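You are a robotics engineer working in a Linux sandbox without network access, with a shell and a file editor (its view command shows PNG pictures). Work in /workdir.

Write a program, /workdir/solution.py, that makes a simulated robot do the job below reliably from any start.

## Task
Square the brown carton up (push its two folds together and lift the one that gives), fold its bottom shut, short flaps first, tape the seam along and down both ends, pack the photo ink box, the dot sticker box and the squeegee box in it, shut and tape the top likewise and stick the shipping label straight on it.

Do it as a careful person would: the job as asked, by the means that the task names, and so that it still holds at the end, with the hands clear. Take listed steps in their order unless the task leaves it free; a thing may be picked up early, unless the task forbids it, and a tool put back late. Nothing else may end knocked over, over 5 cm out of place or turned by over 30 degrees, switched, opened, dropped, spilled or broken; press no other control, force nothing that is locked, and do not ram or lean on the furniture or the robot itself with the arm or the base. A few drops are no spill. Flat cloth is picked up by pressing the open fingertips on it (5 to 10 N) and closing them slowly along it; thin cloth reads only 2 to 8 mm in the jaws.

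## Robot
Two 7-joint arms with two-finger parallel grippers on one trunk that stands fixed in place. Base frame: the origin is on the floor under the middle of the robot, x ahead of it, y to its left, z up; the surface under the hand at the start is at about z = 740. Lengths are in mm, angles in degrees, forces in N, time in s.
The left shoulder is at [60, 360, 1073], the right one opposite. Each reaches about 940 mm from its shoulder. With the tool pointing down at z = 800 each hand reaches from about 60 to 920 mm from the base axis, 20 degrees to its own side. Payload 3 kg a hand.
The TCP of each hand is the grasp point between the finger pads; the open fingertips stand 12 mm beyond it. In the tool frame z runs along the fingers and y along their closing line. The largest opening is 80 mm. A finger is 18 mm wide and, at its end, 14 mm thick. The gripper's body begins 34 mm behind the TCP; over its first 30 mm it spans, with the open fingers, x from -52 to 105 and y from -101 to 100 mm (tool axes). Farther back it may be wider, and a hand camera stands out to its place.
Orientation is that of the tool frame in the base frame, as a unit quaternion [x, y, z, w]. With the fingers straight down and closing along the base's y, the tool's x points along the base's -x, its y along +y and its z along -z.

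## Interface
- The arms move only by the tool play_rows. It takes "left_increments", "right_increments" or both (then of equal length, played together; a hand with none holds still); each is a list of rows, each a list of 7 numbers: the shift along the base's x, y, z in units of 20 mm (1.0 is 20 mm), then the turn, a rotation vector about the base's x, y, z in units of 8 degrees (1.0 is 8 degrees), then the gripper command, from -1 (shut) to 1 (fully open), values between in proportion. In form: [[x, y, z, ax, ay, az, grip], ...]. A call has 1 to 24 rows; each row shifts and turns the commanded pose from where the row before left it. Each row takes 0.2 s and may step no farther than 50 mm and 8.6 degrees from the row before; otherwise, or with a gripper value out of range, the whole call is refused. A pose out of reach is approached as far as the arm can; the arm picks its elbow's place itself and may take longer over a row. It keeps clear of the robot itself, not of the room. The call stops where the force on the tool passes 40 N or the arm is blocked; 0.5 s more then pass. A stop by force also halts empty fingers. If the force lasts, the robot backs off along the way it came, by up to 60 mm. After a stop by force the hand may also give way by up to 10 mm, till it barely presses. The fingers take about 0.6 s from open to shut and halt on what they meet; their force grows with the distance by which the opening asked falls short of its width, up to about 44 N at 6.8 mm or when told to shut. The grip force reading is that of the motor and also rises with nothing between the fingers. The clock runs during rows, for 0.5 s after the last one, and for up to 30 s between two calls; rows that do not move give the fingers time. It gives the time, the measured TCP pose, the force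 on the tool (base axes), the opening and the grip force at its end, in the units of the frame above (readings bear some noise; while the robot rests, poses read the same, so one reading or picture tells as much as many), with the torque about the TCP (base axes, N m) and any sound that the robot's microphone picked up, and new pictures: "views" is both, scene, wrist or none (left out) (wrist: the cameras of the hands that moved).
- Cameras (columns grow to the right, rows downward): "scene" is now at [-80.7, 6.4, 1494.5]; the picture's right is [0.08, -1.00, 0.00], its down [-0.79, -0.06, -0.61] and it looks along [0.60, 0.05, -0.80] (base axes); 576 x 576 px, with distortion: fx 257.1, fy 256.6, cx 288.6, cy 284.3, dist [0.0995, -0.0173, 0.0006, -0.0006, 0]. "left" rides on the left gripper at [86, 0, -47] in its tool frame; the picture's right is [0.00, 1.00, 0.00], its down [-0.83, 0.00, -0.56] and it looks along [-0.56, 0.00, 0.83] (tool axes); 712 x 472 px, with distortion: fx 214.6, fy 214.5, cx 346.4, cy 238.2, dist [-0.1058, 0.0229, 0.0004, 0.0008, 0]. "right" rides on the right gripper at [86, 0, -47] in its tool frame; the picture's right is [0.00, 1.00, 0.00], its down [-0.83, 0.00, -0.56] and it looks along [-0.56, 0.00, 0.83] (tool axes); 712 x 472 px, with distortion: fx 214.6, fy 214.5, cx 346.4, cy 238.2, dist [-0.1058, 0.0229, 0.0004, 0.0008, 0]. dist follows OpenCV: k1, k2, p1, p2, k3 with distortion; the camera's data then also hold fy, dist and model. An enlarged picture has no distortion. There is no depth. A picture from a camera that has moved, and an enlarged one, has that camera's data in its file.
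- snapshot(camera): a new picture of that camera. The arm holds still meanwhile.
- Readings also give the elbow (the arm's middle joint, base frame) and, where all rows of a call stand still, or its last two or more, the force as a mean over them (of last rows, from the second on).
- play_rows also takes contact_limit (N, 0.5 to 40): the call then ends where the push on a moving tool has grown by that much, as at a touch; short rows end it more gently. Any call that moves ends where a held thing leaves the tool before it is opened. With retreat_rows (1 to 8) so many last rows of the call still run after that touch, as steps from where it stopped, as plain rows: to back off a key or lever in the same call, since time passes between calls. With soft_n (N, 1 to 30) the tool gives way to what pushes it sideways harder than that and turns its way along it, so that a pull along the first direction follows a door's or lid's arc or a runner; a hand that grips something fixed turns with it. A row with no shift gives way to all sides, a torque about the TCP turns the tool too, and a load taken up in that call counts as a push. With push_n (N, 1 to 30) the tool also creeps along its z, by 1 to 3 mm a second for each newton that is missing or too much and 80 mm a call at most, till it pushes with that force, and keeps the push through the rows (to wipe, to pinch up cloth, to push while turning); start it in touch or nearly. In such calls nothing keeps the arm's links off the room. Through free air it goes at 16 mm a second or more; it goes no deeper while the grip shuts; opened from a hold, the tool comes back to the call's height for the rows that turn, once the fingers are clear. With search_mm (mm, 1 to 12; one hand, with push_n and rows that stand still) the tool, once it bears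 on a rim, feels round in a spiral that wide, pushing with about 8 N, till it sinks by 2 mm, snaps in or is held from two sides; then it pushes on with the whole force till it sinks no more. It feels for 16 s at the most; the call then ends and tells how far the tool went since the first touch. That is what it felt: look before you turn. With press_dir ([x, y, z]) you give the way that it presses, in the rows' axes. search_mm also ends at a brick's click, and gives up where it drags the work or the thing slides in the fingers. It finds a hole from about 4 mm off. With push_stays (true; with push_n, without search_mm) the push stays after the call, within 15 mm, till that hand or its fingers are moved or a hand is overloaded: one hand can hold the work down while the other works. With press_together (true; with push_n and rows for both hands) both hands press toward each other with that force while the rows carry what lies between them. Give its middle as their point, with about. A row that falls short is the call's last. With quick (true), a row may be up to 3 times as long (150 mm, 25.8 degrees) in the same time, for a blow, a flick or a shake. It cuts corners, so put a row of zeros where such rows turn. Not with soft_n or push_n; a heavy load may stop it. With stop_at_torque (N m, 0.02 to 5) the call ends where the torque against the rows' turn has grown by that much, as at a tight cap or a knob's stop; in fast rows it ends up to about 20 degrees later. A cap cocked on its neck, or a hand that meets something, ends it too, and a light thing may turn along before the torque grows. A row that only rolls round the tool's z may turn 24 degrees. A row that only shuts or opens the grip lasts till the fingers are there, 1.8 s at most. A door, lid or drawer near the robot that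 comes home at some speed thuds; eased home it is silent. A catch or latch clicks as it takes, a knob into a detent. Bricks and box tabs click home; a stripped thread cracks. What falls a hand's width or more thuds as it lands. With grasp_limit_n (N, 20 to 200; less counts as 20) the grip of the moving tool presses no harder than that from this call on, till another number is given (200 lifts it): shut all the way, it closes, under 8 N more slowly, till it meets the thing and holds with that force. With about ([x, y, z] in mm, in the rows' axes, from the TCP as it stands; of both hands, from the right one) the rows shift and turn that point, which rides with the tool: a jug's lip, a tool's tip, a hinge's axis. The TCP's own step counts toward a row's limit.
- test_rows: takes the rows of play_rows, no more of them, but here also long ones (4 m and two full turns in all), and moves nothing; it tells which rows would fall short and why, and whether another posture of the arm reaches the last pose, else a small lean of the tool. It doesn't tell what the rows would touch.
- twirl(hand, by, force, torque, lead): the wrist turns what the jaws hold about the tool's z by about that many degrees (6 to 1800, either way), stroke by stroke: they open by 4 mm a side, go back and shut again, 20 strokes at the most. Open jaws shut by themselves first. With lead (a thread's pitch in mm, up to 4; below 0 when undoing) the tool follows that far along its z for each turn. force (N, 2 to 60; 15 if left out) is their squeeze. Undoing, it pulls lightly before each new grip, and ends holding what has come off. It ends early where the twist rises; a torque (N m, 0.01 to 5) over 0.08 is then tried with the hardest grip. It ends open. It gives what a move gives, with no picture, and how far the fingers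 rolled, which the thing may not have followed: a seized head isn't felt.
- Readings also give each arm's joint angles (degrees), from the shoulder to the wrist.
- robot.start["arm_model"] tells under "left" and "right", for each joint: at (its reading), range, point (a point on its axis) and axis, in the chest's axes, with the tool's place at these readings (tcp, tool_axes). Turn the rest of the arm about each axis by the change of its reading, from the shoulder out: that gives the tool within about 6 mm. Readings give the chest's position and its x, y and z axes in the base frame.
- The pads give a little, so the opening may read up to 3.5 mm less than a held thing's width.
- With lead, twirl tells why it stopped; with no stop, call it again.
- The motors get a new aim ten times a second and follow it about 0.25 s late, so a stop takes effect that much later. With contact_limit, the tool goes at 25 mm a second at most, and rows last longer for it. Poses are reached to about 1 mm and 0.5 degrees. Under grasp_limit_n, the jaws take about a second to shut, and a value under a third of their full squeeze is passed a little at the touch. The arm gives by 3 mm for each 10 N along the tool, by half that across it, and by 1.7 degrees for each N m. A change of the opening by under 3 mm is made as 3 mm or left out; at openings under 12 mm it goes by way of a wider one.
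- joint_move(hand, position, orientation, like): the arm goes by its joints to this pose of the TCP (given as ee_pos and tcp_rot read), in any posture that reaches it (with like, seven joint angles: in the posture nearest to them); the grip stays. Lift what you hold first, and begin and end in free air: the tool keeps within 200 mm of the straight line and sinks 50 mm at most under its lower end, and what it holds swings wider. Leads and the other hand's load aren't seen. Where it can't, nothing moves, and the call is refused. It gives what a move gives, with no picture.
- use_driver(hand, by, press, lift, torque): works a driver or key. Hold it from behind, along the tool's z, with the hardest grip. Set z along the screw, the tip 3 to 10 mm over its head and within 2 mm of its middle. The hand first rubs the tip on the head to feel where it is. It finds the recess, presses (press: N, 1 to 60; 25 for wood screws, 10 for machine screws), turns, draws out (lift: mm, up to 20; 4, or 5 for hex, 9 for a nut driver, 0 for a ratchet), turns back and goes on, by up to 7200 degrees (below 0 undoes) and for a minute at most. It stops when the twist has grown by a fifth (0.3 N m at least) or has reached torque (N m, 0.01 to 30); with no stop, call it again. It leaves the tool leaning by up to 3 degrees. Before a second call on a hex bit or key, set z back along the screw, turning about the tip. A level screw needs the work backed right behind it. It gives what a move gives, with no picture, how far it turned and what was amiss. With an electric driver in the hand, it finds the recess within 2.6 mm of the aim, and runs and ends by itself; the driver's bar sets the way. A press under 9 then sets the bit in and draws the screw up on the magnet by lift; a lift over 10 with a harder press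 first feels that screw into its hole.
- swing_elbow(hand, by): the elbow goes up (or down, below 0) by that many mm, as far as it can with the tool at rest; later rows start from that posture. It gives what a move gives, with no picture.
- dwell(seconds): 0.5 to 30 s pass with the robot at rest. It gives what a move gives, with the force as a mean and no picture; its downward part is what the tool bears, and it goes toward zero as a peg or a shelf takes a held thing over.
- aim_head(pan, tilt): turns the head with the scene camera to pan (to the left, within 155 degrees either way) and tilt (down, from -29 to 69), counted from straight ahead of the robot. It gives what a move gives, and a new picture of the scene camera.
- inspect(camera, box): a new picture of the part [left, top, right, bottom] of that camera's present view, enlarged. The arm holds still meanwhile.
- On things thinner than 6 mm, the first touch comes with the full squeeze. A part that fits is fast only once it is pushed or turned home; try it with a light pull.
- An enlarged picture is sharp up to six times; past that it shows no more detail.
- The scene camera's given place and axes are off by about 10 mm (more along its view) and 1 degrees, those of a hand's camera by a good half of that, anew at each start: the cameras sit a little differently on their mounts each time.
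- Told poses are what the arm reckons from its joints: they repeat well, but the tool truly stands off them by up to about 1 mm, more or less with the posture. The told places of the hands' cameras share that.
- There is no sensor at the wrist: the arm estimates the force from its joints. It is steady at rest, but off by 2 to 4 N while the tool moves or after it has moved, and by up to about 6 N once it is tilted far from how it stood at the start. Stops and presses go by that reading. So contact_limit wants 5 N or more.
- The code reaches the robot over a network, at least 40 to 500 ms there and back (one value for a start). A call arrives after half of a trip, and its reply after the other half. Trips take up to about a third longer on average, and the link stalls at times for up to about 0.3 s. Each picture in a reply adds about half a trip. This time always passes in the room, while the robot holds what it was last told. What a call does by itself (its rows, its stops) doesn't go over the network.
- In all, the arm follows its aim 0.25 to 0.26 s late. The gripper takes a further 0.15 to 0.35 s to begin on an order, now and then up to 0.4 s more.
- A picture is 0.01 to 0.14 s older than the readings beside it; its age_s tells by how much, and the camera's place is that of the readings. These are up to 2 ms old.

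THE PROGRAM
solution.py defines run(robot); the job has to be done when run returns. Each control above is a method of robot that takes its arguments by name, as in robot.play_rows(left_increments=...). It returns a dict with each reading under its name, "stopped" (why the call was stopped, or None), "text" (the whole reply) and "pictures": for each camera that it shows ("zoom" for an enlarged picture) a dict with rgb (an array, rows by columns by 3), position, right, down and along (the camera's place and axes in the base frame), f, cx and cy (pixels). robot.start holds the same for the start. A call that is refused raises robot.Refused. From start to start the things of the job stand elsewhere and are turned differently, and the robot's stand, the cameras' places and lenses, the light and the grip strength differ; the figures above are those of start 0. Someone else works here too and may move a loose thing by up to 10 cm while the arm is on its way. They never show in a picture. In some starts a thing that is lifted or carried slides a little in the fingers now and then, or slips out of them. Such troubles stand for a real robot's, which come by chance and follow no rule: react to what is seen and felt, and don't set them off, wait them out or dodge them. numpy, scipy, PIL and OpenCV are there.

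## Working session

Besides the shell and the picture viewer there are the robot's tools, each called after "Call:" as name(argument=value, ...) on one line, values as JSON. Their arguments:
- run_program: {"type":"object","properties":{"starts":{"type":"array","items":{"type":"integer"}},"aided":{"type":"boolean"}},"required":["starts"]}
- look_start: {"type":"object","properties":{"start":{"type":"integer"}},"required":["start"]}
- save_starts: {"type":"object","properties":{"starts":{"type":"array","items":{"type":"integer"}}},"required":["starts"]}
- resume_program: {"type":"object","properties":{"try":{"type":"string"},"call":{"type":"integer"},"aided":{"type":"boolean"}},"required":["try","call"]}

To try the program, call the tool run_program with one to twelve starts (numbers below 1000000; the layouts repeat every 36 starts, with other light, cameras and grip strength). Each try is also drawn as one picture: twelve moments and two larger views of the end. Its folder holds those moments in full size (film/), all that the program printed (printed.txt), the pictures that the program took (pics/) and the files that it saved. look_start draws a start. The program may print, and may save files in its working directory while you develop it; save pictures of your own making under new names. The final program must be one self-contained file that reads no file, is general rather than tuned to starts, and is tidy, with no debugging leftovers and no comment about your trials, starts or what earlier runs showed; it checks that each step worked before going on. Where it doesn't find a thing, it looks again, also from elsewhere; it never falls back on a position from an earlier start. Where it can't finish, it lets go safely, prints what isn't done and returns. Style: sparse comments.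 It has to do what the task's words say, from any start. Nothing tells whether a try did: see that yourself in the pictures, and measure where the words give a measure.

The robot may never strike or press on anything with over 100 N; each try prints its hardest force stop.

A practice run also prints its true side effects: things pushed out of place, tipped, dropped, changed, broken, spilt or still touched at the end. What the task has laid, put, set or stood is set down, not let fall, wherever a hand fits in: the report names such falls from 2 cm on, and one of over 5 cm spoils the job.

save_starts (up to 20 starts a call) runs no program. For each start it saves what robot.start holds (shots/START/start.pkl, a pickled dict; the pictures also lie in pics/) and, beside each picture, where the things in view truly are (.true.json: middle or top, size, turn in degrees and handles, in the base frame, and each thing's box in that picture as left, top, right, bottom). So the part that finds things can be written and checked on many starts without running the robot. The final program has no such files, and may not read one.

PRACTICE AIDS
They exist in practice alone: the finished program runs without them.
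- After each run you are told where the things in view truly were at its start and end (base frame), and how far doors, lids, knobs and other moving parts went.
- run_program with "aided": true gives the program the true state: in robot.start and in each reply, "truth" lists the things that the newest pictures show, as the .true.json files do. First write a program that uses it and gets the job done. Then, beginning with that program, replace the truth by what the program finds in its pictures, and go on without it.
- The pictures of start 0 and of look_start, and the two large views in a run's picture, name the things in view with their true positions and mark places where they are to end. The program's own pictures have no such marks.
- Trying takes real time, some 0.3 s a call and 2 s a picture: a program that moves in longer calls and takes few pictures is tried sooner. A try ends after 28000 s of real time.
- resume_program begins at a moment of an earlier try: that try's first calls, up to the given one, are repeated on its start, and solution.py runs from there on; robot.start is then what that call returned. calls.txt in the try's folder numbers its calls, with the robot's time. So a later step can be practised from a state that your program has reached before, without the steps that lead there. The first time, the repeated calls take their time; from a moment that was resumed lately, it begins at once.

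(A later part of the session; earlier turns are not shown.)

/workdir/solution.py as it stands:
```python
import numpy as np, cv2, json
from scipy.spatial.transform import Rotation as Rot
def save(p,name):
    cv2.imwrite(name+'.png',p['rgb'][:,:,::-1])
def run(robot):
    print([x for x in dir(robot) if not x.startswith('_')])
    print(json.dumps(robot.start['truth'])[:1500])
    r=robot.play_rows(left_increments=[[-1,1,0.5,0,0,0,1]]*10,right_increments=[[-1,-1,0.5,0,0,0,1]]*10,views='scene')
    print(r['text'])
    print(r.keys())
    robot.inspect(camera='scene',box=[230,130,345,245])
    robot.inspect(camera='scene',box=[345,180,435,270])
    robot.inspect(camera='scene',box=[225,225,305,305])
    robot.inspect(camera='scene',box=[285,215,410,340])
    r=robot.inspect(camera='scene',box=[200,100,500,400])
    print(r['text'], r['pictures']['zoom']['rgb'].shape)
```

Call:
run_program(starts=[0], aided=true)

```text
start 0: the program ran to its end; ended at 5 s after 6 calls; force stops 0; side effects: none; picture: runs/004_start0/film.png
truly, at the start (base frame, mm): brown carton middle [562.0, -103.0, 742.0], turned -45.0 degrees; photo ink box middle [336.0, -36.0, 761.0], turned -60.0 degrees; brown carton inside top [531.0, -134.0, 818.0], turned -45.0 degrees; dot sticker box middle [486.0, 30.0, 759.0], turned 152.0 degrees; squeegee box middle [645.0, 74.0, 752.0], turned -53.0 degrees; shipping label middle [548.0, 152.0, 815.0], turned -45.0 degrees; brown carton back bottom flap middle [605.0, -271.0, 751.0], turned to 0.0 degrees (shut 90.0, open 0.0); brown carton back wall middle [668.0, -209.0, 751.0], turned to 178.0 degrees (shut 90.0, open 0.0); brown carton front bottom flap middle [499.0, -165.0, 742.0], turned to 0.0 degrees (shut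 90.0, open 0.0); label feeder middle [566.0, 170.0, 777.0], turned -45.0 degrees; brown carton left bottom flap middle [481.0, -141.0, 748.0], turned to 0.0 degrees (shut 90.0, open 0.0); brown carton left wall middle [541.0, -81.0, 748.0], turned to 2.0 degrees (shut 90.0, open 0.0); brown carton back top flap middle [731.0, -146.0, 751.0], turned to 0.0 degrees (shut 90.0, open 0.0); brown carton front top flap middle [625.0, -40.0, 742.0], turned to 0.0 degrees (shut 90.0, open 0.0); brown carton left top flap middle [601.0, -21.0, 748.0], turned to 0.0 degrees (shut 90.0, open 0.0); carton leaflet middle [915.0, 102.0, 873.0], turned -45.0 degrees
truly, at the end (base frame, mm): brown carton middle [562.0, -103.0, 742.0], turned -45.0 degrees; photo ink box middle [336.0, -36.0, 761.0], turned -60.0 degrees; brown carton inside top [531.0, -134.0, 818.0], turned -45.0 degrees; dot sticker box middle [486.0, 30.0, 759.0], turned 152.0 degrees; squeegee box middle [645.0, 74.0, 752.0], turned -53.0 degrees; shipping label middle [548.0, 152.0, 815.0], turned -45.0 degrees; door lever middle [609.0, 625.0, 1021.0], turned to -0.0 degrees (shut 0.0, open 40.0); label feeder middle [566.0, 170.0, 777.0], turned -45.0 degrees; light switch rocker middle [872.0, 307.0, 1193.0], turned to 7.0 degrees (shut -7.0, open 7.0)
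truly, parts that move: brown carton back bottom flap turns from 90 (shut) to 0 (open) degrees: 0 at the start, 0 to 0 on the way, 0 at the end; brown carton back wall turns from 90 (shut) to 0 (open) degrees: 178 at the start, 178 to 178 on the way, 178 at the end; brown carton front bottom flap turns from 90 (shut) to 0 (open) degrees: 0 at the start, 0 to 0 on the way, 0 at the end; brown carton left bottom flap turns from 90 (shut) to 0 (open) degrees: 0 at the start, 0 to 0 on the way, 0 at the end; brown carton left wall turns from 90 (shut) to 0 (open) degrees: 2 at the start, 2 to 2 on the way, 2 at the end; brown carton back top flap turns from 90 (shut) to 0 (open) degrees: 0 at the start, 0 to 0 on the way, 0 at the end; brown carton front top flap turns from 90 (shut) to 0 (open) degrees: 0 at the start, 0 to 0 on the way, 0 at the end; brown carton left top flap turns from 90 (shut) to 0 (open) degrees: 0 at the start, 0 to 0 on the way, 0 at the end
me": "dot sticker box", "centre": [486.0, 30.0, 759.0], "size": [58.0, 56.0, 38.0], "yaw": 152.0, "tilt": 0, "foot_top_z": [740.0, 778.0]}, {"name": "squeegee box", "centre": [645.0, 74.0, 752.0], "size": [90.0, 54.0, 24.0], "yaw": -53.0, "tilt": 0, "foot_top_z": [740.0, 764.0]}, {"name": "shipping label", "centre": [548.0, 152.0, 815.0], "size": [76.0, 114.0, 0.0], "yaw": -45.0, "tilt": 0, "foot_top_z": [814.0, 816.0]}, {"name": "brown carton back bottom flap", "centre": [605.0, -271.0, 751.0], "handles": [[608.0, -316.0, 751.0]], "moves": "turns", "axis": [0.71, -0.71, 0.0], "pivot": [632.0, -244.0, 751.0], "now": 0.0, "shut_open": [90.0, 0.0]}, {"name": "brown carton back wall", "centre": [668.0, -209.0, 751.0], "moves": "turns", "axis": [-0.71, -0.71, 0.0], "pivot": [742.0, -283.0, 749.0], "now": 178.0, "shut_open":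 [90.0, 0.0]}, {"name": "brown carton front bottom flap", "centre": [499.0, -165.0, 742.0], "handles": [[454.0, -162.0, 742.0]], "moves": "turns", "axis": [-0.71, 0.71, 0.0], "pivot": [526.0, -138.0, 742.0], "now": 0.0, "shut_open": [90.0, 0.0]}, {"name": "label feeder", "c
t: 3.4
left_ee_pos: [431.5, 368.7, 1151.7]
left_tcp_rot: [0.0, 1.0, 0.0, 0.0]
left_wrist_force: [-0.1, -0.4, 0.2]
left_torque: [0.11, -0.05, -0.04]
left_grip_width: 80.0
left_grip_force: 0.1
left_joint angles: [3.3, -34.2, -3.8, 139.4, -2.2, 74.7, 0.7]
left_elbow: [-49.0, 372.1, 1381.0]
right_ee_pos: [368.8, -486.3, 1081.5]
right_tcp_rot: [0.0, 1.0, 0.0, 0.0]
right_wrist_force: [-0.4, 1.1, -0.2]
right_torque: [-0.36, -0.08, 0.05]
right_grip_width: 80.0
right_grip_force: 0.0
right_joint angles: [-9.2, -40.6, -11.7, 153.5, -8.2, 66.7, -14.9]
right_elbow: [-85.1, -352.9, 1366.0]
left joints allow a turn about the tool's z of: [270.0, -180.0]
right joints allow a turn about the tool's z of: [200.0, -240.0]
chest position: [0.0, -0.0, 1073.1]
chest axes: [[1.0, 0.0, 0.0], [0.0, 1.0, 0.0], [0.0, 0.0, 1.0]]
head pan, tilt: [4.4, 52.7]
dict_keys(['stopped', 'text', 't', 'left_ee_pos', 'left_tcp_rot', 'left_wrist_force', 'left_torque', 'left_grip_width', 'left_grip_force', 'left_joint angles', 'left_elbow', 'right_ee_pos', 'right_tcp_rot', 'right_wrist_force', 'right_torque', 'right_grip_width', 'right_grip_force', 'right_joint angles', 'right_elbow', "left joints allow a turn about the tool's z of", "right joints allow a turn about the tool's z of", 'chest position', 'chest axes', 'head pan, tilt', 'truth', 'pictures'])
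1.99 times; it has an f, cx and cy of its own (576, 576, 3)
```

```bash
cd /workdir; ls -R runs/004_start0 | head -40; cat runs/004_start0/calls.txt; python3 - <<'E'
from PIL import Image
import glob
fs=sorted(glob.glob('/workdir/runs/004_start0/pics/*zoom*.png'))
W=Image.new('RGB',(576*3,576*2))
for i,f in enumerate(fs): W.paste(Image.open(f),((i%3)*576,(i//3)*576))
W.save('/workdir/pics/m.png')
E
```

```text
runs/004_start0:
calls.txt
film
film.png
pics
printed.txt
solution.py

runs/004_start0/film:
00_0s.png
01_0s.png
02_0s.png
03_3s.png
04_3s.png
05_3s.png
06_3s.png
07_3s.png
08_3s.png
09_5s.png
10_5s.png
11_5s.png

runs/004_start0/pics:
000_left.json
000_left.png
000_right.json
000_right.png
000_scene.json
000_scene.png
001_scene.json
001_scene.png
002_zoom.json
002_zoom.png
003_zoom.json
003_zoom.png
004_zoom.json
004_zoom.png
005_zoom.json
005_zoom.png
006_zoom.json
1 3.4 s play_rows
2 3.6 s inspect
3 3.8 s inspect
4 4.1 s inspect
5 4.3 s inspect
6 4.6 s inspect
```

View /workdir/pics/m.png

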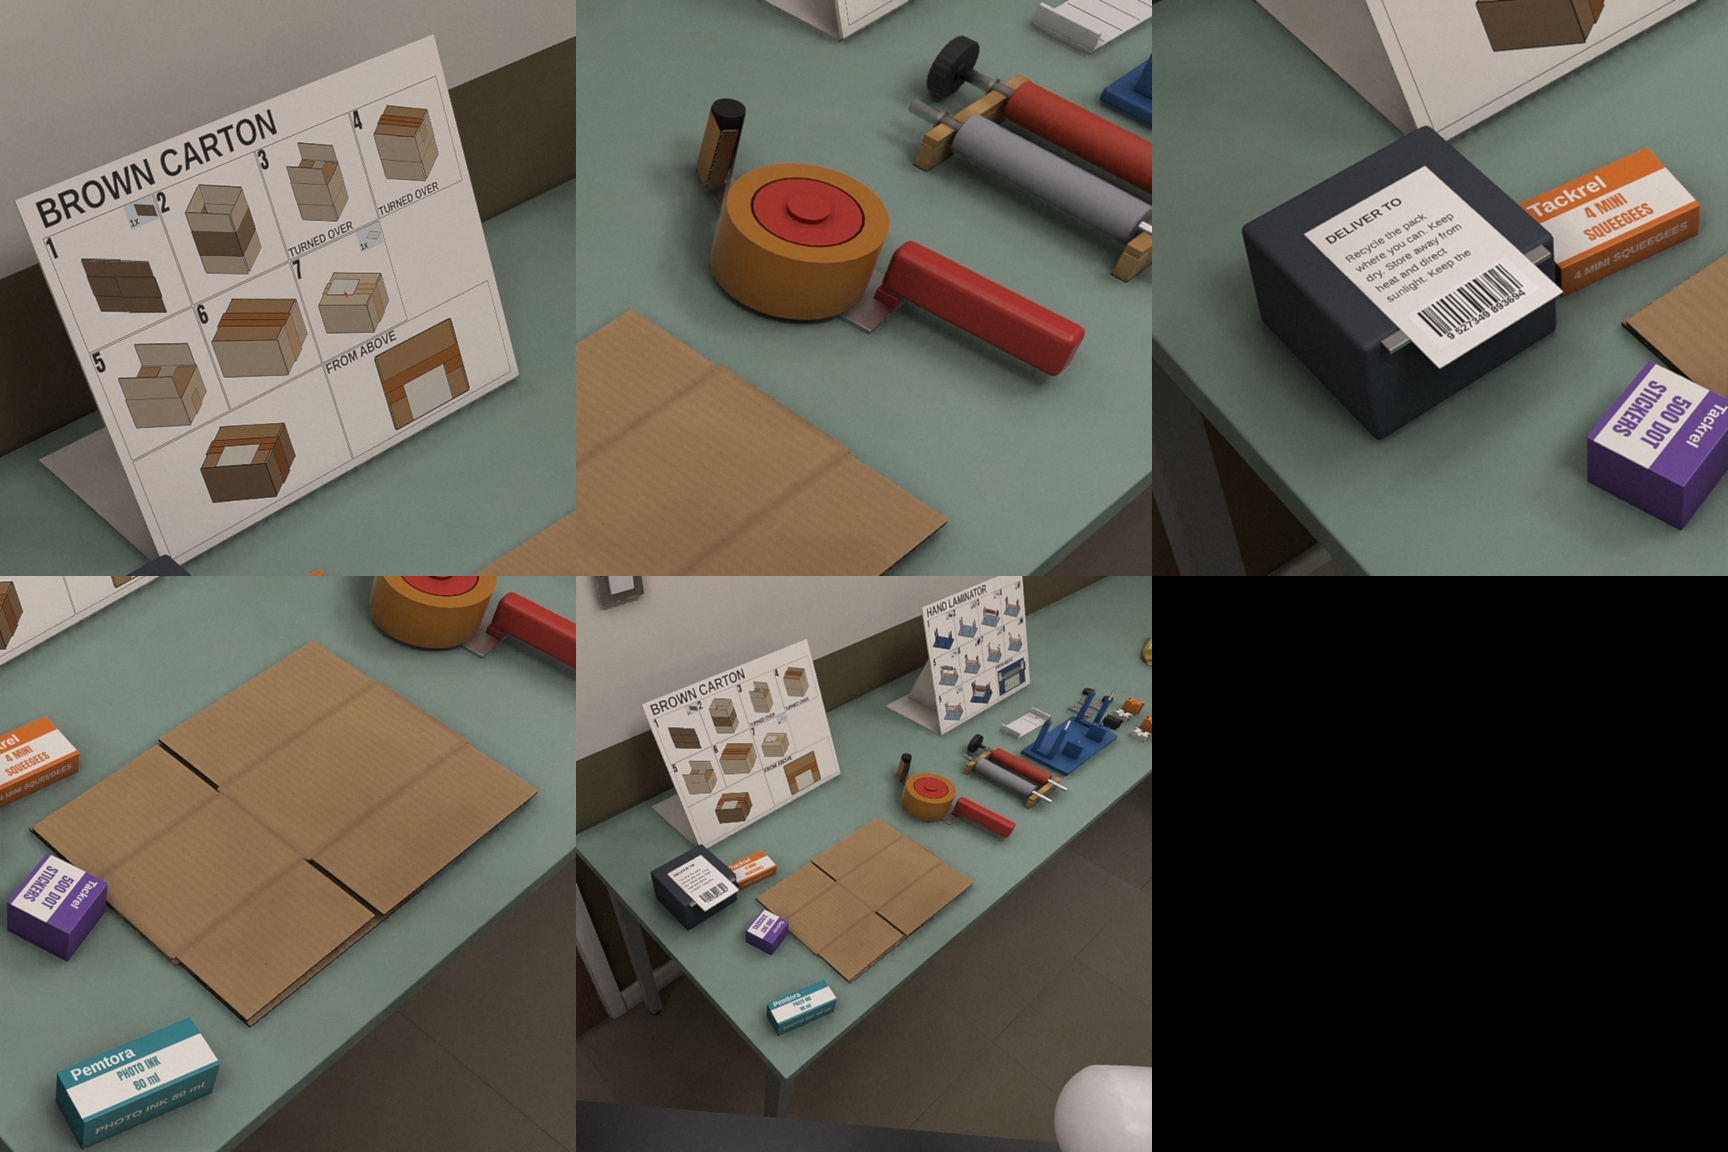

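```bash
mkdir -p /workdir/dev; cd /workdir/dev; cat > lib0.py <<'E'
import numpy as np, cv2, json, math
from scipy.spatial.transform import Rotation as Rot
A=lambda *v: np.array(v,float)
def unit(v):
    v=np.asarray(v,float); return v/np.linalg.norm(v)
def Rz(a): return Rot.from_euler('z',a,degrees=True).as_matrix()
def Rax(ax,a): return Rot.from_rotvec(unit(ax)*np.radians(a)).as_matrix()
def frame(z,x):
    z=unit(z); x=unit(np.asarray(x,float)-z*np.dot(x,z)); return np.column_stack([x,np.cross(z,x),z])
DOWN=frame([0,0,-1],[-1,0,0])
class Bot:
    def __init__(s,robot):
        s.r=robot; s.last=robot.start
        s.grip={h:robot.start[h+'_grip_width'] for h in ('left','right')}
    def pos(s,h): return np.array(s.last[h+'_ee_pos'])
    def rot(s,h): return Rot.from_quat(s.last[h+'_tcp_rot']).as_matrix()
    def rows(s,h,p,R,g,step,turn,n=None):
        p0,R0=s.pos(h),s.rot(h)
        p=p0 if p is None else np.asarray(p,float); R=R0 if R is None else R
        rv=np.degrees(Rot.from_matrix(R@R0.T).as_rotvec())
        if g is not None: s.grip[h]=g
        m=max(1,int(np.ceil(max(np.linalg.norm(p-p0)/step,np.linalg.norm(rv)/turn))))
        if n is None: return m
        return [list((p-p0)/n/20)+list(rv/n/8)+[float(np.clip(s.grip[h]/40-1,-1,1))]]*n
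    def go(s,step=40,turn=8,hold=0,left=None,right=None,**kw):
        T={h:(list(t)+[None,None])[:3] for h,t in (('left',left),('right',right)) if t is not None}
        n=max(s.rows(h,*t,step,turn) for h,t in T.items())
        R={h:s.rows(h,*t,step,turn,n) for h,t in T.items()}
        for h in R: R[h]=R[h]+[[0]*6+[R[h][-1][6]]]*hold
        n+=hold
        for i in range(0,n,24):
            s.last=s.r.play_rows(**{h+'_increments':R[h][i:i+24] for h in R},**kw)
            if s.last['stopped']: break
        s.show(T)
        return s.last
    def show(s,T=('left','right')):
        print('t%.1f'%s.last['t'],' | '.join('%s %s F%s w%.1f'%(h[0],s.last[h+'_ee_pos'],s.last[h+'_wrist_force'],s.last[h+'_grip_width']) for h in T),s.last['stopped'] or '')
    def look(s,h,target,d,dist,up):
        # camera along d at dist from target; tool x toward up
        C=frame(d,up)
        a=np.radians(34.25)
        z=C[:,2]*np.cos(a)+C[:,0]*np.sin(a)
        R=frame(z,C[:,0])
        cam=np.asarray(target,float)-unit(d)*dist
        return cam-R@A(86,0,-47),R
    def zoom(s,cam,box): return s.r.inspect(camera=cam,box=box)['pictures']['zoom']
    def snap(s,cam): return s.r.snapshot(camera=cam)['pictures'][cam]
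E
cat > ../p.py <<'E'
def run(robot):
    b=Bot(robot)
    b.go(left=([431,368,1150],),right=([560,-400,1100],))
    robot.inspect(camera='scene',box=[235,140,310,215])
    robot.inspect(camera='scene',box=[275,130,345,200])
    robot.inspect(camera='scene',box=[255,180,335,250])
    G=A(874,-268,769)
    g=A(880,-335,769)
    for tgt,d,dist in [(g,[0.2,0,-1],260),(g+A(60,80,0),[0.3,0,-1],200),(g+A(60,80,0),[0.7,-0.5,-0.8],230)]:
        p,R=b.look('right',tgt,d,dist,[-1,0,0.3])
        print(p,R)
        b.go(right=(p,R),views='wrist')
        robot.inspect(camera='right',box=[200,110,500,370])
E
cat lib0.py ../p.py > ../solution.py
cat > mont.py <<'E'
import sys,glob
from PIL import Image, ImageDraw
# mont.py cols width files...
cols=int(sys.argv[1]); w=int(sys.argv[2]); fs=[f for a in sys.argv[3:] for f in sorted(glob.glob(a))]
ims=[Image.open(f).convert('RGB') for f in fs]
ims=[i.resize((w,int(i.height*w/i.width)),Image.LANCZOS) for i in ims]
rows=[ims[i:i+cols] for i in range(0,len(ims),cols)]
H=[max(i.height for i in r) for r in rows]
W=Image.new('RGB',(cols*w,sum(H))); y=0;k=0
for r,h in zip(rows,H):
    for j,i in enumerate(r):
        W.paste(i,(j*w,y)); ImageDraw.Draw(W).text((j*w+3,y+3),fs[k].split('/')[-1],fill=(255,255,0)); k+=1
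    y+=h
W.save('/workdir/pics/m.png'); print(W.size,len(fs))
E
```

```text
(no output)
```

Call:
run_program(starts=[0])

```text
start 0: the program ran to its end; ended at 9 s after 10 calls; force stops 0; side effects: none; picture: runs/005_start0/film.png
truly, at the start (base frame, mm): brown carton middle [562.0, -103.0, 742.0], turned -45.0 degrees; photo ink box middle [336.0, -36.0, 761.0], turned -60.0 degrees; brown carton inside top [531.0, -134.0, 818.0], turned -45.0 degrees; dot sticker box middle [486.0, 30.0, 759.0], turned 152.0 degrees; squeegee box middle [645.0, 74.0, 752.0], turned -53.0 degrees; shipping label middle [548.0, 152.0, 815.0], turned -45.0 degrees; brown carton back bottom flap middle [605.0, -271.0, 751.0], turned to 0.0 degrees (shut 90.0, open 0.0); brown carton back wall middle [668.0, -209.0, 751.0], turned to 178.0 degrees (shut 90.0, open 0.0); brown carton front bottom flap middle [499.0, -165.0, 742.0], turned to 0.0 degrees (shut 90.0, open 0.0); label feeder middle [566.0, 170.0, 777.0], turned -45.0 degrees; brown carton left bottom flap middle [481.0, -141.0, 748.0], turned to 0.0 degrees (shut 90.0, open 0.0); brown carton left wall middle [541.0, -81.0, 748.0], turned to 2.0 degrees (shut 90.0, open 0.0); brown carton back top flap middle [731.0, -146.0, 751.0], turned to 0.0 degrees (shut 90.0, open 0.0); brown carton front top flap middle [625.0, -40.0, 742.0], turned to 0.0 degrees (shut 90.0, open 0.0); brown carton left top flap middle [601.0, -21.0, 748.0], turned to 0.0 degrees (shut 90.0, open 0.0); carton leaflet middle [915.0, 102.0, 873.0], turned -45.0 degrees
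truly, at the end (base frame, mm): brown carton middle [562.0, -103.0, 742.0], turned -45.0 degrees; photo ink box middle [336.0, -36.0, 761.0], turned -60.0 degrees; brown carton inside top [531.0, -134.0, 818.0], turned -45.0 degrees; dot sticker box middle [486.0, 30.0, 759.0], turned 152.0 degrees; squeegee box middle [645.0, 74.0, 752.0], turned -53.0 degrees; shipping label middle [548.0, 152.0, 815.0], turned -45.0 degrees; red tape gun middle [874.0, -339.0, 769.0], turned 50.0 degrees; brown carton right wall middle [690.0, -230.0, 744.0], turned to 2.0 degrees (shut 90.0, open 0.0); brown carton right top flap middle [749.0, -170.0, 744.0], turned to -0.0 degrees (shut 90.0, open 0.0); brown carton back wall middle [668.0, -209.0, 751.0], turned to 178.0 degrees (shut 90.0, open 0.0); brown carton right bottom flap middle [629.0, -290.0, 744.0], turned to -0.0 degrees (shut 90.0, open 0.0); brown carton back top flap middle [731.0, -146.0, 751.0], turned to 0.0 degrees (shut 90.0, open 0.0); brown carton back bottom flap middle [605.0, -271.0, 751.0], turned to 0.0 degrees (shut 90.0, open 0.0); grey pressure roller middle [984.0, -496.0, 765.0], turned 45.0 degrees; door lever middle [609.0, 625.0, 1021.0], turned to -0.0 degrees (shut 0.0, open 40.0); roller cradle middle [1008.0, -520.0, 753.0], turned 45.0 degrees
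truly, parts that move: brown carton back bottom flap turns from 90 (shut) to 0 (open) degrees: 0 at the start, 0 to 0 on the way, 0 at the end; brown carton back wall turns from 90 (shut) to 0 (open) degrees: 178 at the start, 178 to 178 on the way, 178 at the end; brown carton front bottom flap turns from 90 (shut) to 0 (open) degrees: 0 at the start, 0 to 0 on the way, 0 at the end; brown carton left bottom flap turns from 90 (shut) to 0 (open) degrees: 0 at the start, 0 to 0 on the way, 0 at the end; brown carton left wall turns from 90 (shut) to 0 (open) degrees: 2 at the start, 2 to 2 on the way, 2 at the end; brown carton back top flap turns from 90 (shut) to 0 (open) degrees: 0 at the start, 0 to 0 on the way, 0 at the end; brown carton front top flap turns from 90 (shut) to 0 (open) degrees: 0 at the start, 0 to 0 on the way, 0 at the end; brown carton left top flap turns from 90 (shut) to 0 (open) degrees: 0 at the start, 0 to 0 on the way, 0 at the end
t3.0 l [431.0, 367.8, 1149.5] F[0.5, 0.1, -0.1] w80.0 | r [559.8, -399.8, 1099.7] F[-0.5, 1.5, -0.3] w80.0 
[ 889.88922988 -335.          947.14800952] [[-0.92091306  0.         -0.38976805]
 [ 0.          1.          0.        ]
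 [ 0.38976805  0.         -0.92091306]]
t6.2 r [791.8, -353.3, 991.5] F[1.5, 0.6, 1.7] w80.0 
[ 950.35426442 -255.          889.81975175] [[-0.95345019  0.         -0.30155054]
 [ 0.          1.          0.        ]
 [ 0.30155054  0.         -0.95345019]]
t7.4 r [793.0, -353.6, 990.9] F[1.2, 0.2, 0.3] w80.0 
[ 889.76175439 -171.5732529   882.51503526] [[-0.98024823 -0.19040808  0.05346187]
 [-0.18025432  0.74893845 -0.63765161]
 [ 0.08137437 -0.6346936  -0.76846747]]
t8.6 r [798.7, -338.9, 981.0] F[-0.7, 1.0, 0.8] w80.0
```

```bash
cd /workdir; ls runs/005_start0/pics/*.png; python3 dev/mont.py 3 600 'runs/005_start0/pics/00[1-9]*.png' 'runs/005_start0/pics/01*.png'
```

```text
runs/005_start0/pics/000_left.png
runs/005_start0/pics/000_right.png
runs/005_start0/pics/000_scene.png
runs/005_start0/pics/002_zoom.png
runs/005_start0/pics/003_zoom.png
runs/005_start0/pics/004_zoom.png
runs/005_start0/pics/005_right.png
runs/005_start0/pics/007_zoom.png
runs/005_start0/pics/008_right.png
runs/005_start0/pics/009_zoom.png
runs/005_start0/pics/010_right.png
runs/005_start0/pics/011_zoom.png
(1800, 1400) 9
```

View /workdir/pics/m.png

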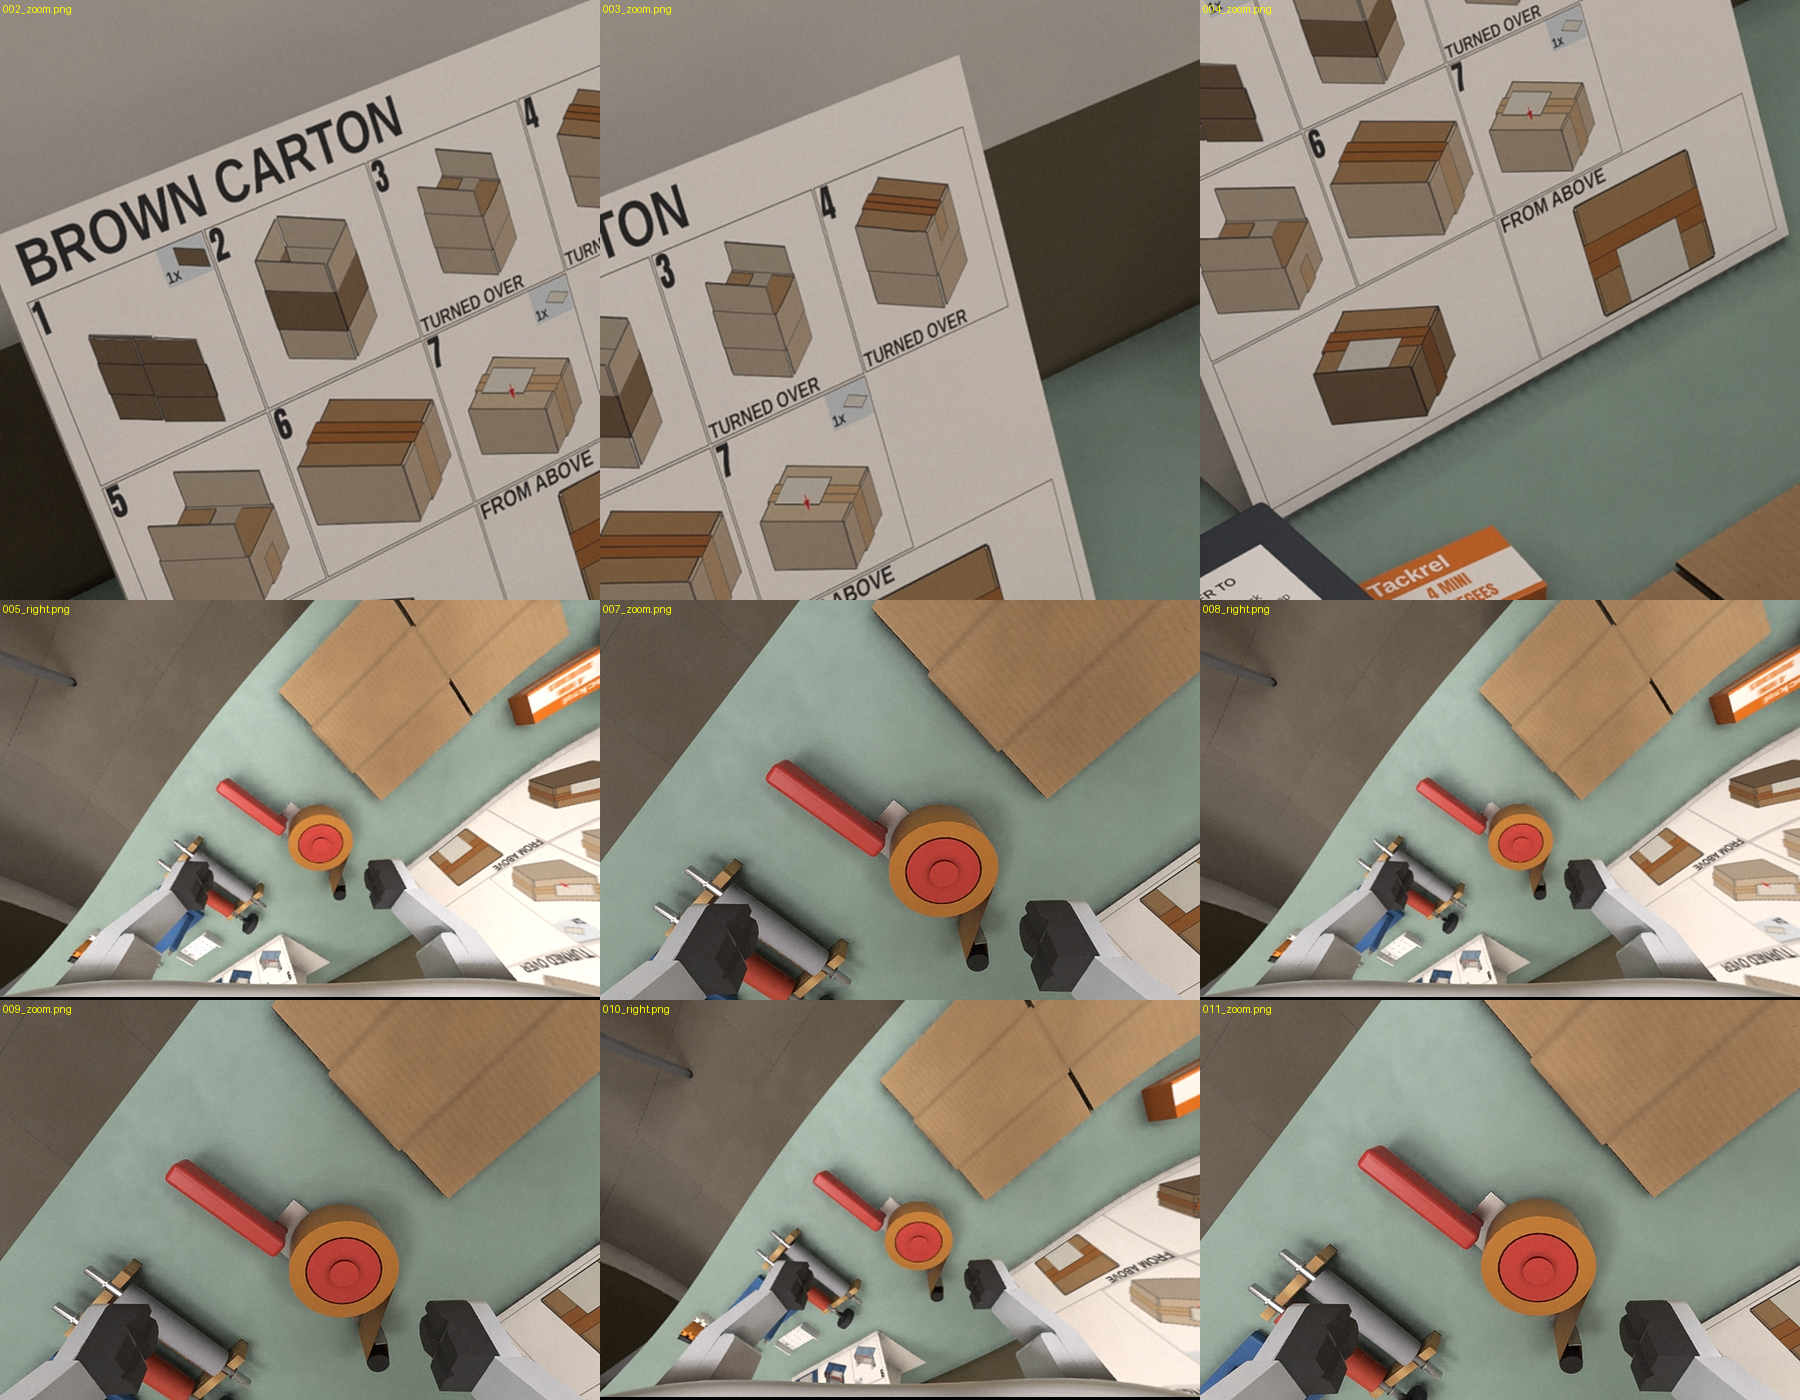

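```bash
cd /workdir/dev; cat > kin.py <<'E'
class Arm:
    def __init__(s,model,chest):
        s.q0=np.array(model['at']); s.lim=np.array(model['range'],float)
        s.P=np.array(model['point'])+chest; s.W=np.array([unit(a) for a in model['axis']])
        s.tcp=np.array(model['tcp'])+chest
        s.R=Rot.from_matrix(np.array(model['tool_axes']).T).as_matrix()
        s.K=[np.array([[0,-w[2],w[1]],[w[2],0,-w[0]],[-w[1],w[0],0]]) for w in s.W]
        s.K2=[k@k for k in s.K]
    def fk(s,q):
        R=np.eye(3); t=np.zeros(3); P=np.empty((7,3)); W=np.empty((7,3))
        a=np.radians(np.asarray(q)-s.q0); sn,cs=np.sin(a),1-np.cos(a)
        for i in range(7):
            P[i]=R@s.P[i]+t; W[i]=R@s.W[i]
            R=R+R@(sn[i]*s.K[i]+cs[i]*s.K2[i]); t=P[i]-R@s.P[i]
        return R@s.tcp+t,R@s.R,P,W
    def ik(s,p,R,q,it=60,center=0.0):
        q=np.array(q,float); mid=s.lim.mean(1); half=(s.lim[:,1]-s.lim[:,0])/2
        for _ in range(it):
            p1,R1,P,W=s.fk(q)
            e=np.r_[(p-p1)/300,Rot.from_matrix(R@R1.T).as_rotvec()]
            J=np.vstack([np.cross(W,p1-P).T/300,W.T])
            x=(q-mid)/half
            w=1/(1+30*np.clip(abs(x)-0.8,0,1)*5)
            Ji=(J*w).T@np.linalg.inv((J*w)@J.T+2e-3*np.eye(6))
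            n=-center*x**5
            dq=Ji@e+n-Ji@(J@n)
            dq*=min(1,0.35/(abs(dq).max()+1e-9))
            q=np.clip(q+np.degrees(dq),s.lim[:,0]+1,s.lim[:,1]-1)
            if abs(dq).max()<2e-4: break
        p1,R1,_,_=s.fk(q)
        return q,np.linalg.norm(p1-p)+300*Rot.from_matrix(R@R1.T).magnitude()
    def margin(s,q): return np.minimum(q-s.lim[:,0],s.lim[:,1]-q)
E
cat > cam.py <<'E'
def rays(pic,uv):
    uv=np.asarray(uv,float).reshape(-1,2)
    K=np.array([[pic['f'],0,pic['cx']],[0,pic.get('fy',pic['f']),pic['cy']],[0,0,1]])
    n=cv2.undistortPointsIter(uv.reshape(-1,1,2),K,np.array(pic.get('dist',np.zeros(5)),float),None,None,(cv2.TERM_CRITERIA_COUNT,40,0)).reshape(-1,2)
    return n[:,:1]*np.array(pic['right'])+n[:,1:]*np.array(pic['down'])+np.array(pic['along'])
def onplane(pic,uv,z):
    d=rays(pic,uv); o=np.array(pic['position'])
    return o+d*((z-o[2])/d[:,2])[:,None]
def project(pic,P):
    P=np.asarray(P,float); d=P-np.array(pic['position'])
    w=d@np.array(pic['along']); w=np.where(w>1,w,np.nan)
    x,y=d@np.array(pic['right'])/w,d@np.array(pic['down'])/w
    k1,k2,p1,p2,_=pic.get('dist',np.zeros(5)); r=x*x+y*y; g=1+k1*r+k2*r*r
    g=np.where(r<(6 if k1<0 else 3.2),g,np.nan) if k1 else g
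    x,y=x*g+2*p1*x*y+p2*(r+2*x*x),y*g+p1*(r+2*y*y)+2*p2*x*y
    return np.stack([pic['f']*x+pic['cx'],pic.get('fy',pic['f'])*y+pic['cy']],-1)
E
cat > off.py <<'E'
import pickle,glob,os
for f in ['lib0.py','kin.py','cam.py']: exec(open('/workdir/dev/'+f).read())
np.set_printoptions(precision=1,suppress=True,linewidth=180)
def start(s): return pickle.load(open(f'/workdir/shots/{s}/start.pkl','rb'))
def truth(s):
    T={}
    for c in ['scene','left','right']:
        for t in json.load(open(f'/workdir/shots/{s}/pics/000_{c}.true.json'))['things']: T[t['name']]=t
    return T
def load(f):
    f=f[:-4] if f.endswith('.png') else f
    p=json.load(open(f+'.json')); p['rgb']=cv2.imread(f+'.png')[:,:,::-1].copy()
    for k in ('position','right','down','along'): p[k]=np.array(p[k])
    return p
def ortho(pic,o,ex,ey,w,h,res=1.0):
    X,Y=np.meshgrid(np.arange(0,w,res),np.arange(0,h,res))
    uv=np.nan_to_num(project(pic,np.asarray(o,float)+X[...,None]*np.asarray(ex)+Y[...,None]*np.asarray(ey)),nan=-9).astype(np.float32)
    return cv2.remap(pic['rgb'],uv[...,0],uv[...,1],cv2.INTER_LINEAR)
def show(im): cv2.imwrite('/workdir/pics/m.png',im[:,:,::-1])
S0=start(0)
ARM={h:Arm(S0['arm_model'][h],np.array(S0['chest position'])) for h in ('left','right')}
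E
python3 - <<'E'
exec(open('/workdir/dev/off.py').read())
print(ARM['right'].fk([-9.2, -40.6, -11.7, 153.5, -8.2, 66.7, -14.9])[:2], ARM['left'].fk([3.3, -34.2, -3.8, 139.4, -2.2, 74.7, 0.7])[0])
p=load('/workdir/runs/004_start0/pics/006_zoom') if os.path.exists('/workdir/runs/004_start0/pics/006_zoom.png') else None
print({k:v for k,v in p.items() if k!='rgb'})
im=ortho(p,[1300,500,740],[0,-1,0],[-1,0,0],1300,1200).copy()
for x in range(100,1301,100):
    cv2.line(im,(0,1300-x),(1300,1300-x),(255,255,0),1); cv2.putText(im,str(x),(2,1300-x-2),0,0.5,(255,255,0))
for y in range(-800,501,100):
    cv2.line(im,(500-y,0),(500-y,1200),(255,255,0),1); cv2.putText(im,str(y),(502-y,12),0,0.5,(255,255,0))
show(im)
E
```

```text
(array([ 369.3, -486. , 1081.9]), array([[-1., -0.,  0.],
       [-0.,  1.,  0.],
       [-0.,  0., -1.]])) [ 431.5  368.6 1152.5]
{'position': array([ -80.7,    6.4, 1494.5]), 'right': array([ 0.1, -1. ,  0. ]), 'down': array([-0.8, -0.1, -0.6]), 'along': array([ 0.6,  0. , -0.8]), 'f': 511.2, 'cx': 175.4, 'cy': 350.9, 'age_s': 0.03}
```

View /workdir/pics/m.png

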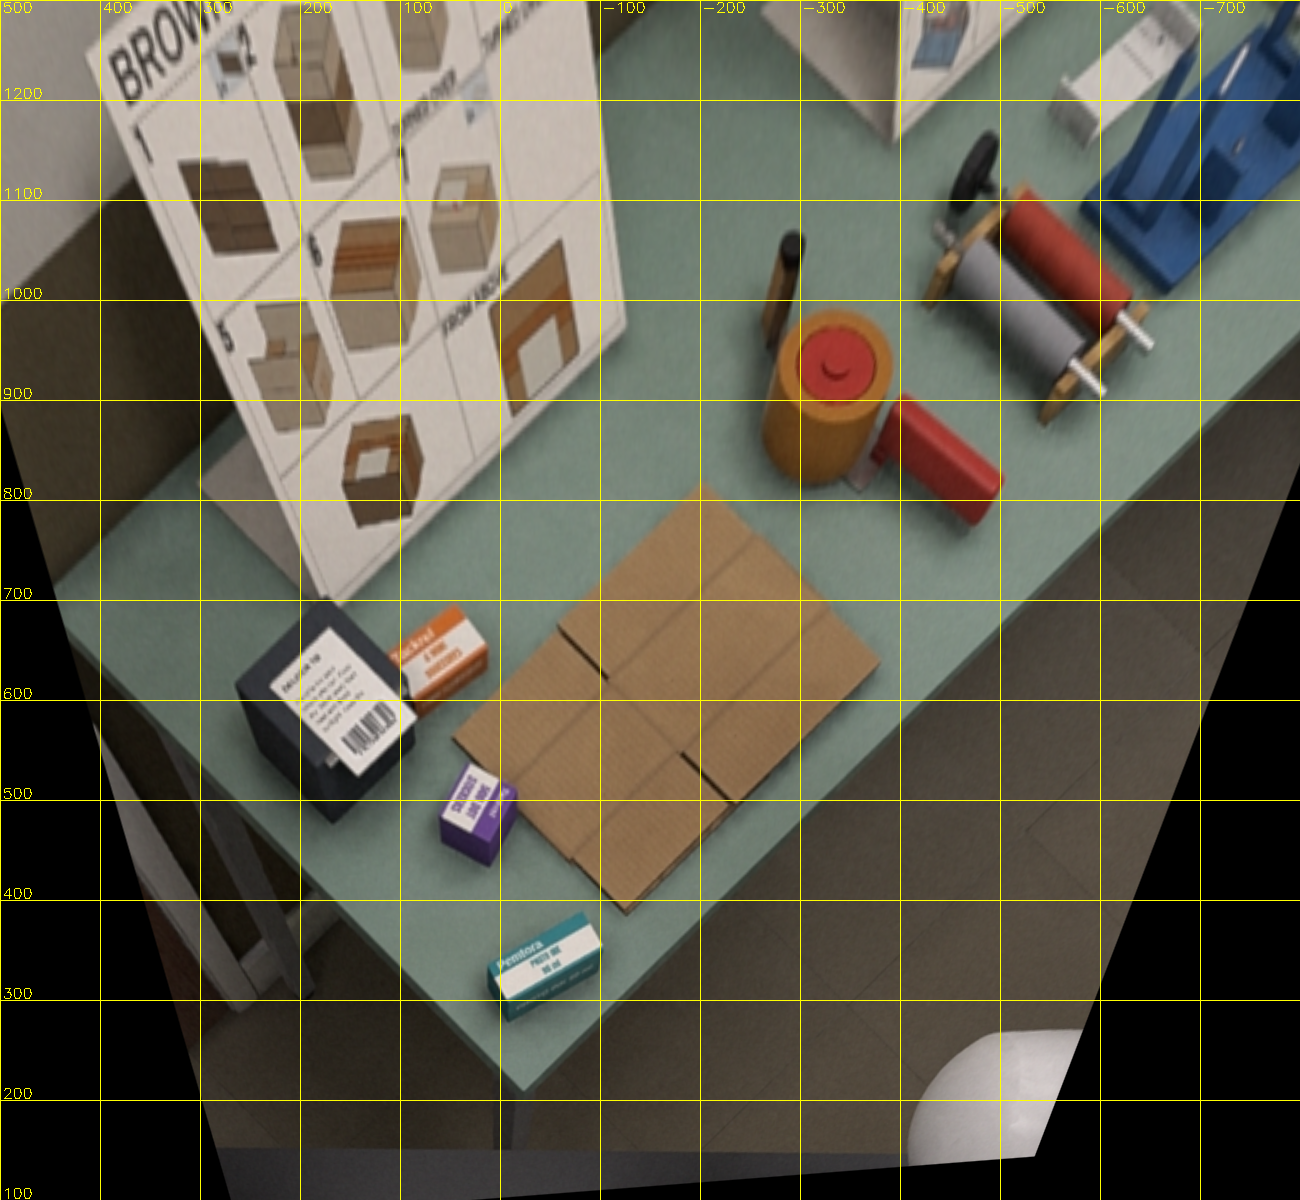

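```bash
cd /workdir; cat > dev/mk.sh <<'E'
cd /workdir; cat dev/lib0.py dev/kin.py dev/cam.py ${1:-p.py} > solution.py; python3 -m py_compile solution.py
E
cat > p.py <<'E'
def zoomat(b,cam,P,half):
    pic=b.snap(cam); u,v=project(pic,P); h,w=pic['rgb'].shape[:2]
    hv=half*h/w
    u=np.clip(u,half,w-half); v=np.clip(v,hv,h-hv)
    return b.zoom(cam,[int(u-half),int(v-hv),int(u+half),int(v+hv)])
def run(robot):
    b=Bot(robot)
    d=A(np.cos(np.radians(50)),np.sin(np.radians(50)),0); Z=A(0,0,1)
    H=A(827,-422,769)
    t=np.radians(30)
    R=frame(d*np.sin(t)-Z*np.cos(t),-d)
    b.go(left=([431,368,1150],),right=([740,-350,960],))
    zoomat(b,'right',A(900,-320,769),110)
    zoomat(b,'right',A(960,-265,769),60)
    b.go(right=(H-R[:,2]*80,R))
    zoomat(b,'right',A(930,-290,769),90)
    b.go(right=(H,R),step=20)
    b.go(right=(None,None,0),hold=4)
    print(b.last['text'])
    b.go(right=(H+Z*150,R),step=20,hold=3)
    print(b.last['text'])
    P=A(560,-200,950)
    b.go(right=(P,R),hold=2)
    head=P+A(143,157,0)
    for dd,dist in [([0,-0.1,-1],200),([0.3,-1,-0.3],200),([0.9,-0.7,-0.2],200)]:
        p,Rl=b.look('left',head,dd,dist,[-1,0,1] if dd[2]<-0.9 else Z)
        b.go(left=(p,Rl))
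        zoomat(b,'left',head,70)
    zoomat(b,'scene',head-A(60,60,0),60)
E
sh dev/mk.sh
```

```text
(no output)
```

Call:
run_program(starts=[0])

```text
start 0: the program ran to its end; ended at 29 s after 23 calls; force stops 0; side effects: order gun is still touched; picture: runs/006_start0/film.png
truly, at the start (base frame, mm): brown carton middle [562.0, -103.0, 742.0], turned -45.0 degrees; photo ink box middle [336.0, -36.0, 761.0], turned -60.0 degrees; brown carton inside top [531.0, -134.0, 818.0], turned -45.0 degrees; dot sticker box middle [486.0, 30.0, 759.0], turned 152.0 degrees; squeegee box middle [645.0, 74.0, 752.0], turned -53.0 degrees; shipping label middle [548.0, 152.0, 815.0], turned -45.0 degrees; brown carton back bottom flap middle [605.0, -271.0, 751.0], turned to 0.0 degrees (shut 90.0, open 0.0); brown carton back wall middle [668.0, -209.0, 751.0], turned to 178.0 degrees (shut 90.0, open 0.0); brown carton front bottom flap middle [499.0, -165.0, 742.0], turned to 0.0 degrees (shut 90.0, open 0.0); label feeder middle [566.0, 170.0, 777.0], turned -45.0 degrees; brown carton left bottom flap middle [481.0, -141.0, 748.0], turned to 0.0 degrees (shut 90.0, open 0.0); brown carton left wall middle [541.0, -81.0, 748.0], turned to 2.0 degrees (shut 90.0, open 0.0); brown carton back top flap middle [731.0, -146.0, 751.0], turned to 0.0 degrees (shut 90.0, open 0.0); brown carton front top flap middle [625.0, -40.0, 742.0], turned to 0.0 degrees (shut 90.0, open 0.0); brown carton left top flap middle [601.0, -21.0, 748.0], turned to 0.0 degrees (shut 90.0, open 0.0); carton leaflet middle [915.0, 102.0, 873.0], turned -45.0 degrees
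truly, at the end (base frame, mm): photo ink box middle [336.0, -36.0, 761.0], turned -60.0 degrees; brown carton inside top [531.0, -134.0, 818.0], turned -45.0 degrees; dot sticker box middle [486.0, 30.0, 759.0], turned 152.0 degrees; squeegee box middle [645.0, 74.0, 752.0], turned -53.0 degrees; shipping label middle [548.0, 151.0, 815.0], turned -44.0 degrees; red tape gun middle [609.0, -115.0, 949.0], turned 50.0 degrees; label feeder middle [566.0, 170.0, 777.0], turned -44.0 degrees; brown carton left top flap middle [601.0, -21.0, 748.0], turned to 0.0 degrees (shut 90.0, open 0.0); brown carton back bottom flap middle [605.0, -271.0, 751.0], turned to 0.0 degrees (shut 90.0, open 0.0); brown carton front bottom flap middle [499.0, -165.0, 742.0], turned to 0.0 degrees (shut 90.0, open 0.0); brown carton front top flap middle [625.0, -40.0, 742.0], turned to 0.0 degrees (shut 90.0, open 0.0); brown carton left bottom flap middle [481.0, -141.0, 748.0], turned to 0.0 degrees (shut 90.0, open 0.0); brown carton back wall middle [668.0, -209.0, 751.0], turned to 178.0 degrees (shut 90.0, open 0.0); brown carton left wall middle [541.0, -81.0, 748.0], turned to 2.0 degrees (shut 90.0, open 0.0); brown carton back top flap middle [731.0, -146.0, 751.0], turned to 0.0 degrees (shut 90.0, open 0.0); carton leaflet middle [915.0, 102.0, 873.0], turned -45.0 degrees
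truly, parts that move: brown carton back bottom flap turns from 90 (shut) to 0 (open) degrees: 0 at the start, 0 to 0 on the way, 0 at the end; brown carton back wall turns from 90 (shut) to 0 (open) degrees: 178 at the start, 178 to 178 on the way, 178 at the end; brown carton front bottom flap turns from 90 (shut) to 0 (open) degrees: 0 at the start, 0 to 0 on the way, 0 at the end; brown carton left bottom flap turns from 90 (shut) to 0 (open) degrees: 0 at the start, 0 to 0 on the way, 0 at the end; brown carton left wall turns from 90 (shut) to 0 (open) degrees: 2 at the start, 2 to 2 on the way, 2 at the end; brown carton back top flap turns from 90 (shut) to 0 (open) degrees: 0 at the start, 0 to 0 on the way, 0 at the end; brown carton front top flap turns from 90 (shut) to 0 (open) degrees: 0 at the start, 0 to 0 on the way, 0 at the end; brown carton left top flap turns from 90 (shut) to 0 (open) degrees: 0 at the start, 0 to 0 on the way, 0 at the end
t2.4 l [430.3, 367.6, 1149.6] F[0.9, 0.4, -0.8] w80.0 | r [739.5, -349.9, 959.8] F[-1.3, 1.0, 0.2] w80.0 
t6.4 r [801.4, -451.3, 838.7] F[0.3, -0.2, 0.2] w80.0 
t9.1 r [826.5, -423.7, 769.0] F[-0.7, 0.6, 0.1] w80.0 
t11.8 r [826.5, -423.8, 769.0] F[0.0, -1.4, 0.9] w21.8 
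t: 11.8
left_ee_pos: [430.6, 367.5, 1149.4]
left_tcp_rot: [0.0, 1.0, 0.0, 0.0]
left_wrist_force: [0.2, -0.1, 1.6]
left_mean force: [0.2, -0.17, 1.61]
left_torque: [0.12, 0.02, -0.05]
left_grip_width: 80.0
left_grip_force: 0.1
left_joint angles: [3.3, -34.3, -3.7, 139.9, -2.1, 74.4, 0.9]
left_elbow: [-50.0, 372.1, 1380.0]
right_ee_pos: [826.5, -423.8, 769.0]
right_tcp_rot: [-0.409, 0.875, 0.11, 0.235]
right_wrist_force: [0.0, -1.4, 0.9]
right_mean force: [-0.45, 0.21, 0.4]
right_torque: [-0.23, 0.15, 0.14]
right_grip_width: 21.8
right_grip_force: 44.3
right_joint angles: [-26.7, 61.9, 25.0, 79.4, 11.6, 28.9, -76.4]
right_elbow: [355.9, -470.2, 1155.8]
right joints allow a turn about the tool's z of: [220.0, -160.0]
chest position: [0.1, -0.0, 1073.1]
chest axes: [[1.0, 0.0, 0.0], [0.0, 1.0, 0.0], [0.0, 0.0, 1.0]]
head pan, tilt: [4.4, 52.7]
t14.6 r [826.8, -422.2, 918.8] F[-0.6, 1.1, -3.0] w21.8 
t: 14.6
left_ee_pos: [430.8, 367.5, 1149.4]
left_tcp_rot: [0.0, 1.0, 0.0, 0.0]
left_wrist_force: [0.7, 0.2, 1.3]
left_mean force: [0.64, 0.17, 1.18]
left_torque: [-0.05, 0.2, 0.01]
left_grip_width: 80.0
left_grip_force: 0.1
left_joint angles: [3.3, -34.3, -3.7, 139.9, -2.1, 74.4, 0.9]
left_elbow: [-50.0, 372.1, 1380.0]
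right_ee_pos: [826.8, -422.2, 918.8]
right_tcp_rot: [-0.408, 0.877, 0.107, 0.233]
right_wrist_force: [-0.6, 1.1, -3.0]
right_mean force: [-0.7, 0.75, -3.05]
right_torque: [-0.91, 0.15, -0.3]
right_grip_width: 21.8
right_grip_force: 44.1
right_joint angles: [-28.4, 45.5, 26.1, 84.8, 12.1, 38.6, -70.3]
right_elbow: [320.9, -460.0, 1242.0]
right joints allow a turn about the tool's z of: [210.0, -170.0]
chest position: [0.2, -0.1, 1073.1]
chest axes: [[1.0, 0.0, -0.0001], [0.0, 1.0, 0.0001], [0.0001, -0.0001, 1.0]]
head pan, tilt: [4.4, 52.7]
t18.2 r [561.2, -199.1, 950.7] F[-0.3, -1.4, -3.7] w21.8 
t21.6 l [679.1, 57.2, 1080.3] F[1.5, -2.4, 1.8] w80.0 
t25.9 l [668.3, 74.2, 937.4] F[-1.8, -1.5, -1.0] w80.0 
t27.6 l [654.9, 62.9, 938.2] F[-1.7, -1.5, -2.3] w80.0 stopped in row 3 (left hand): the arm was blocked; the commanded pose is now the measured one
```

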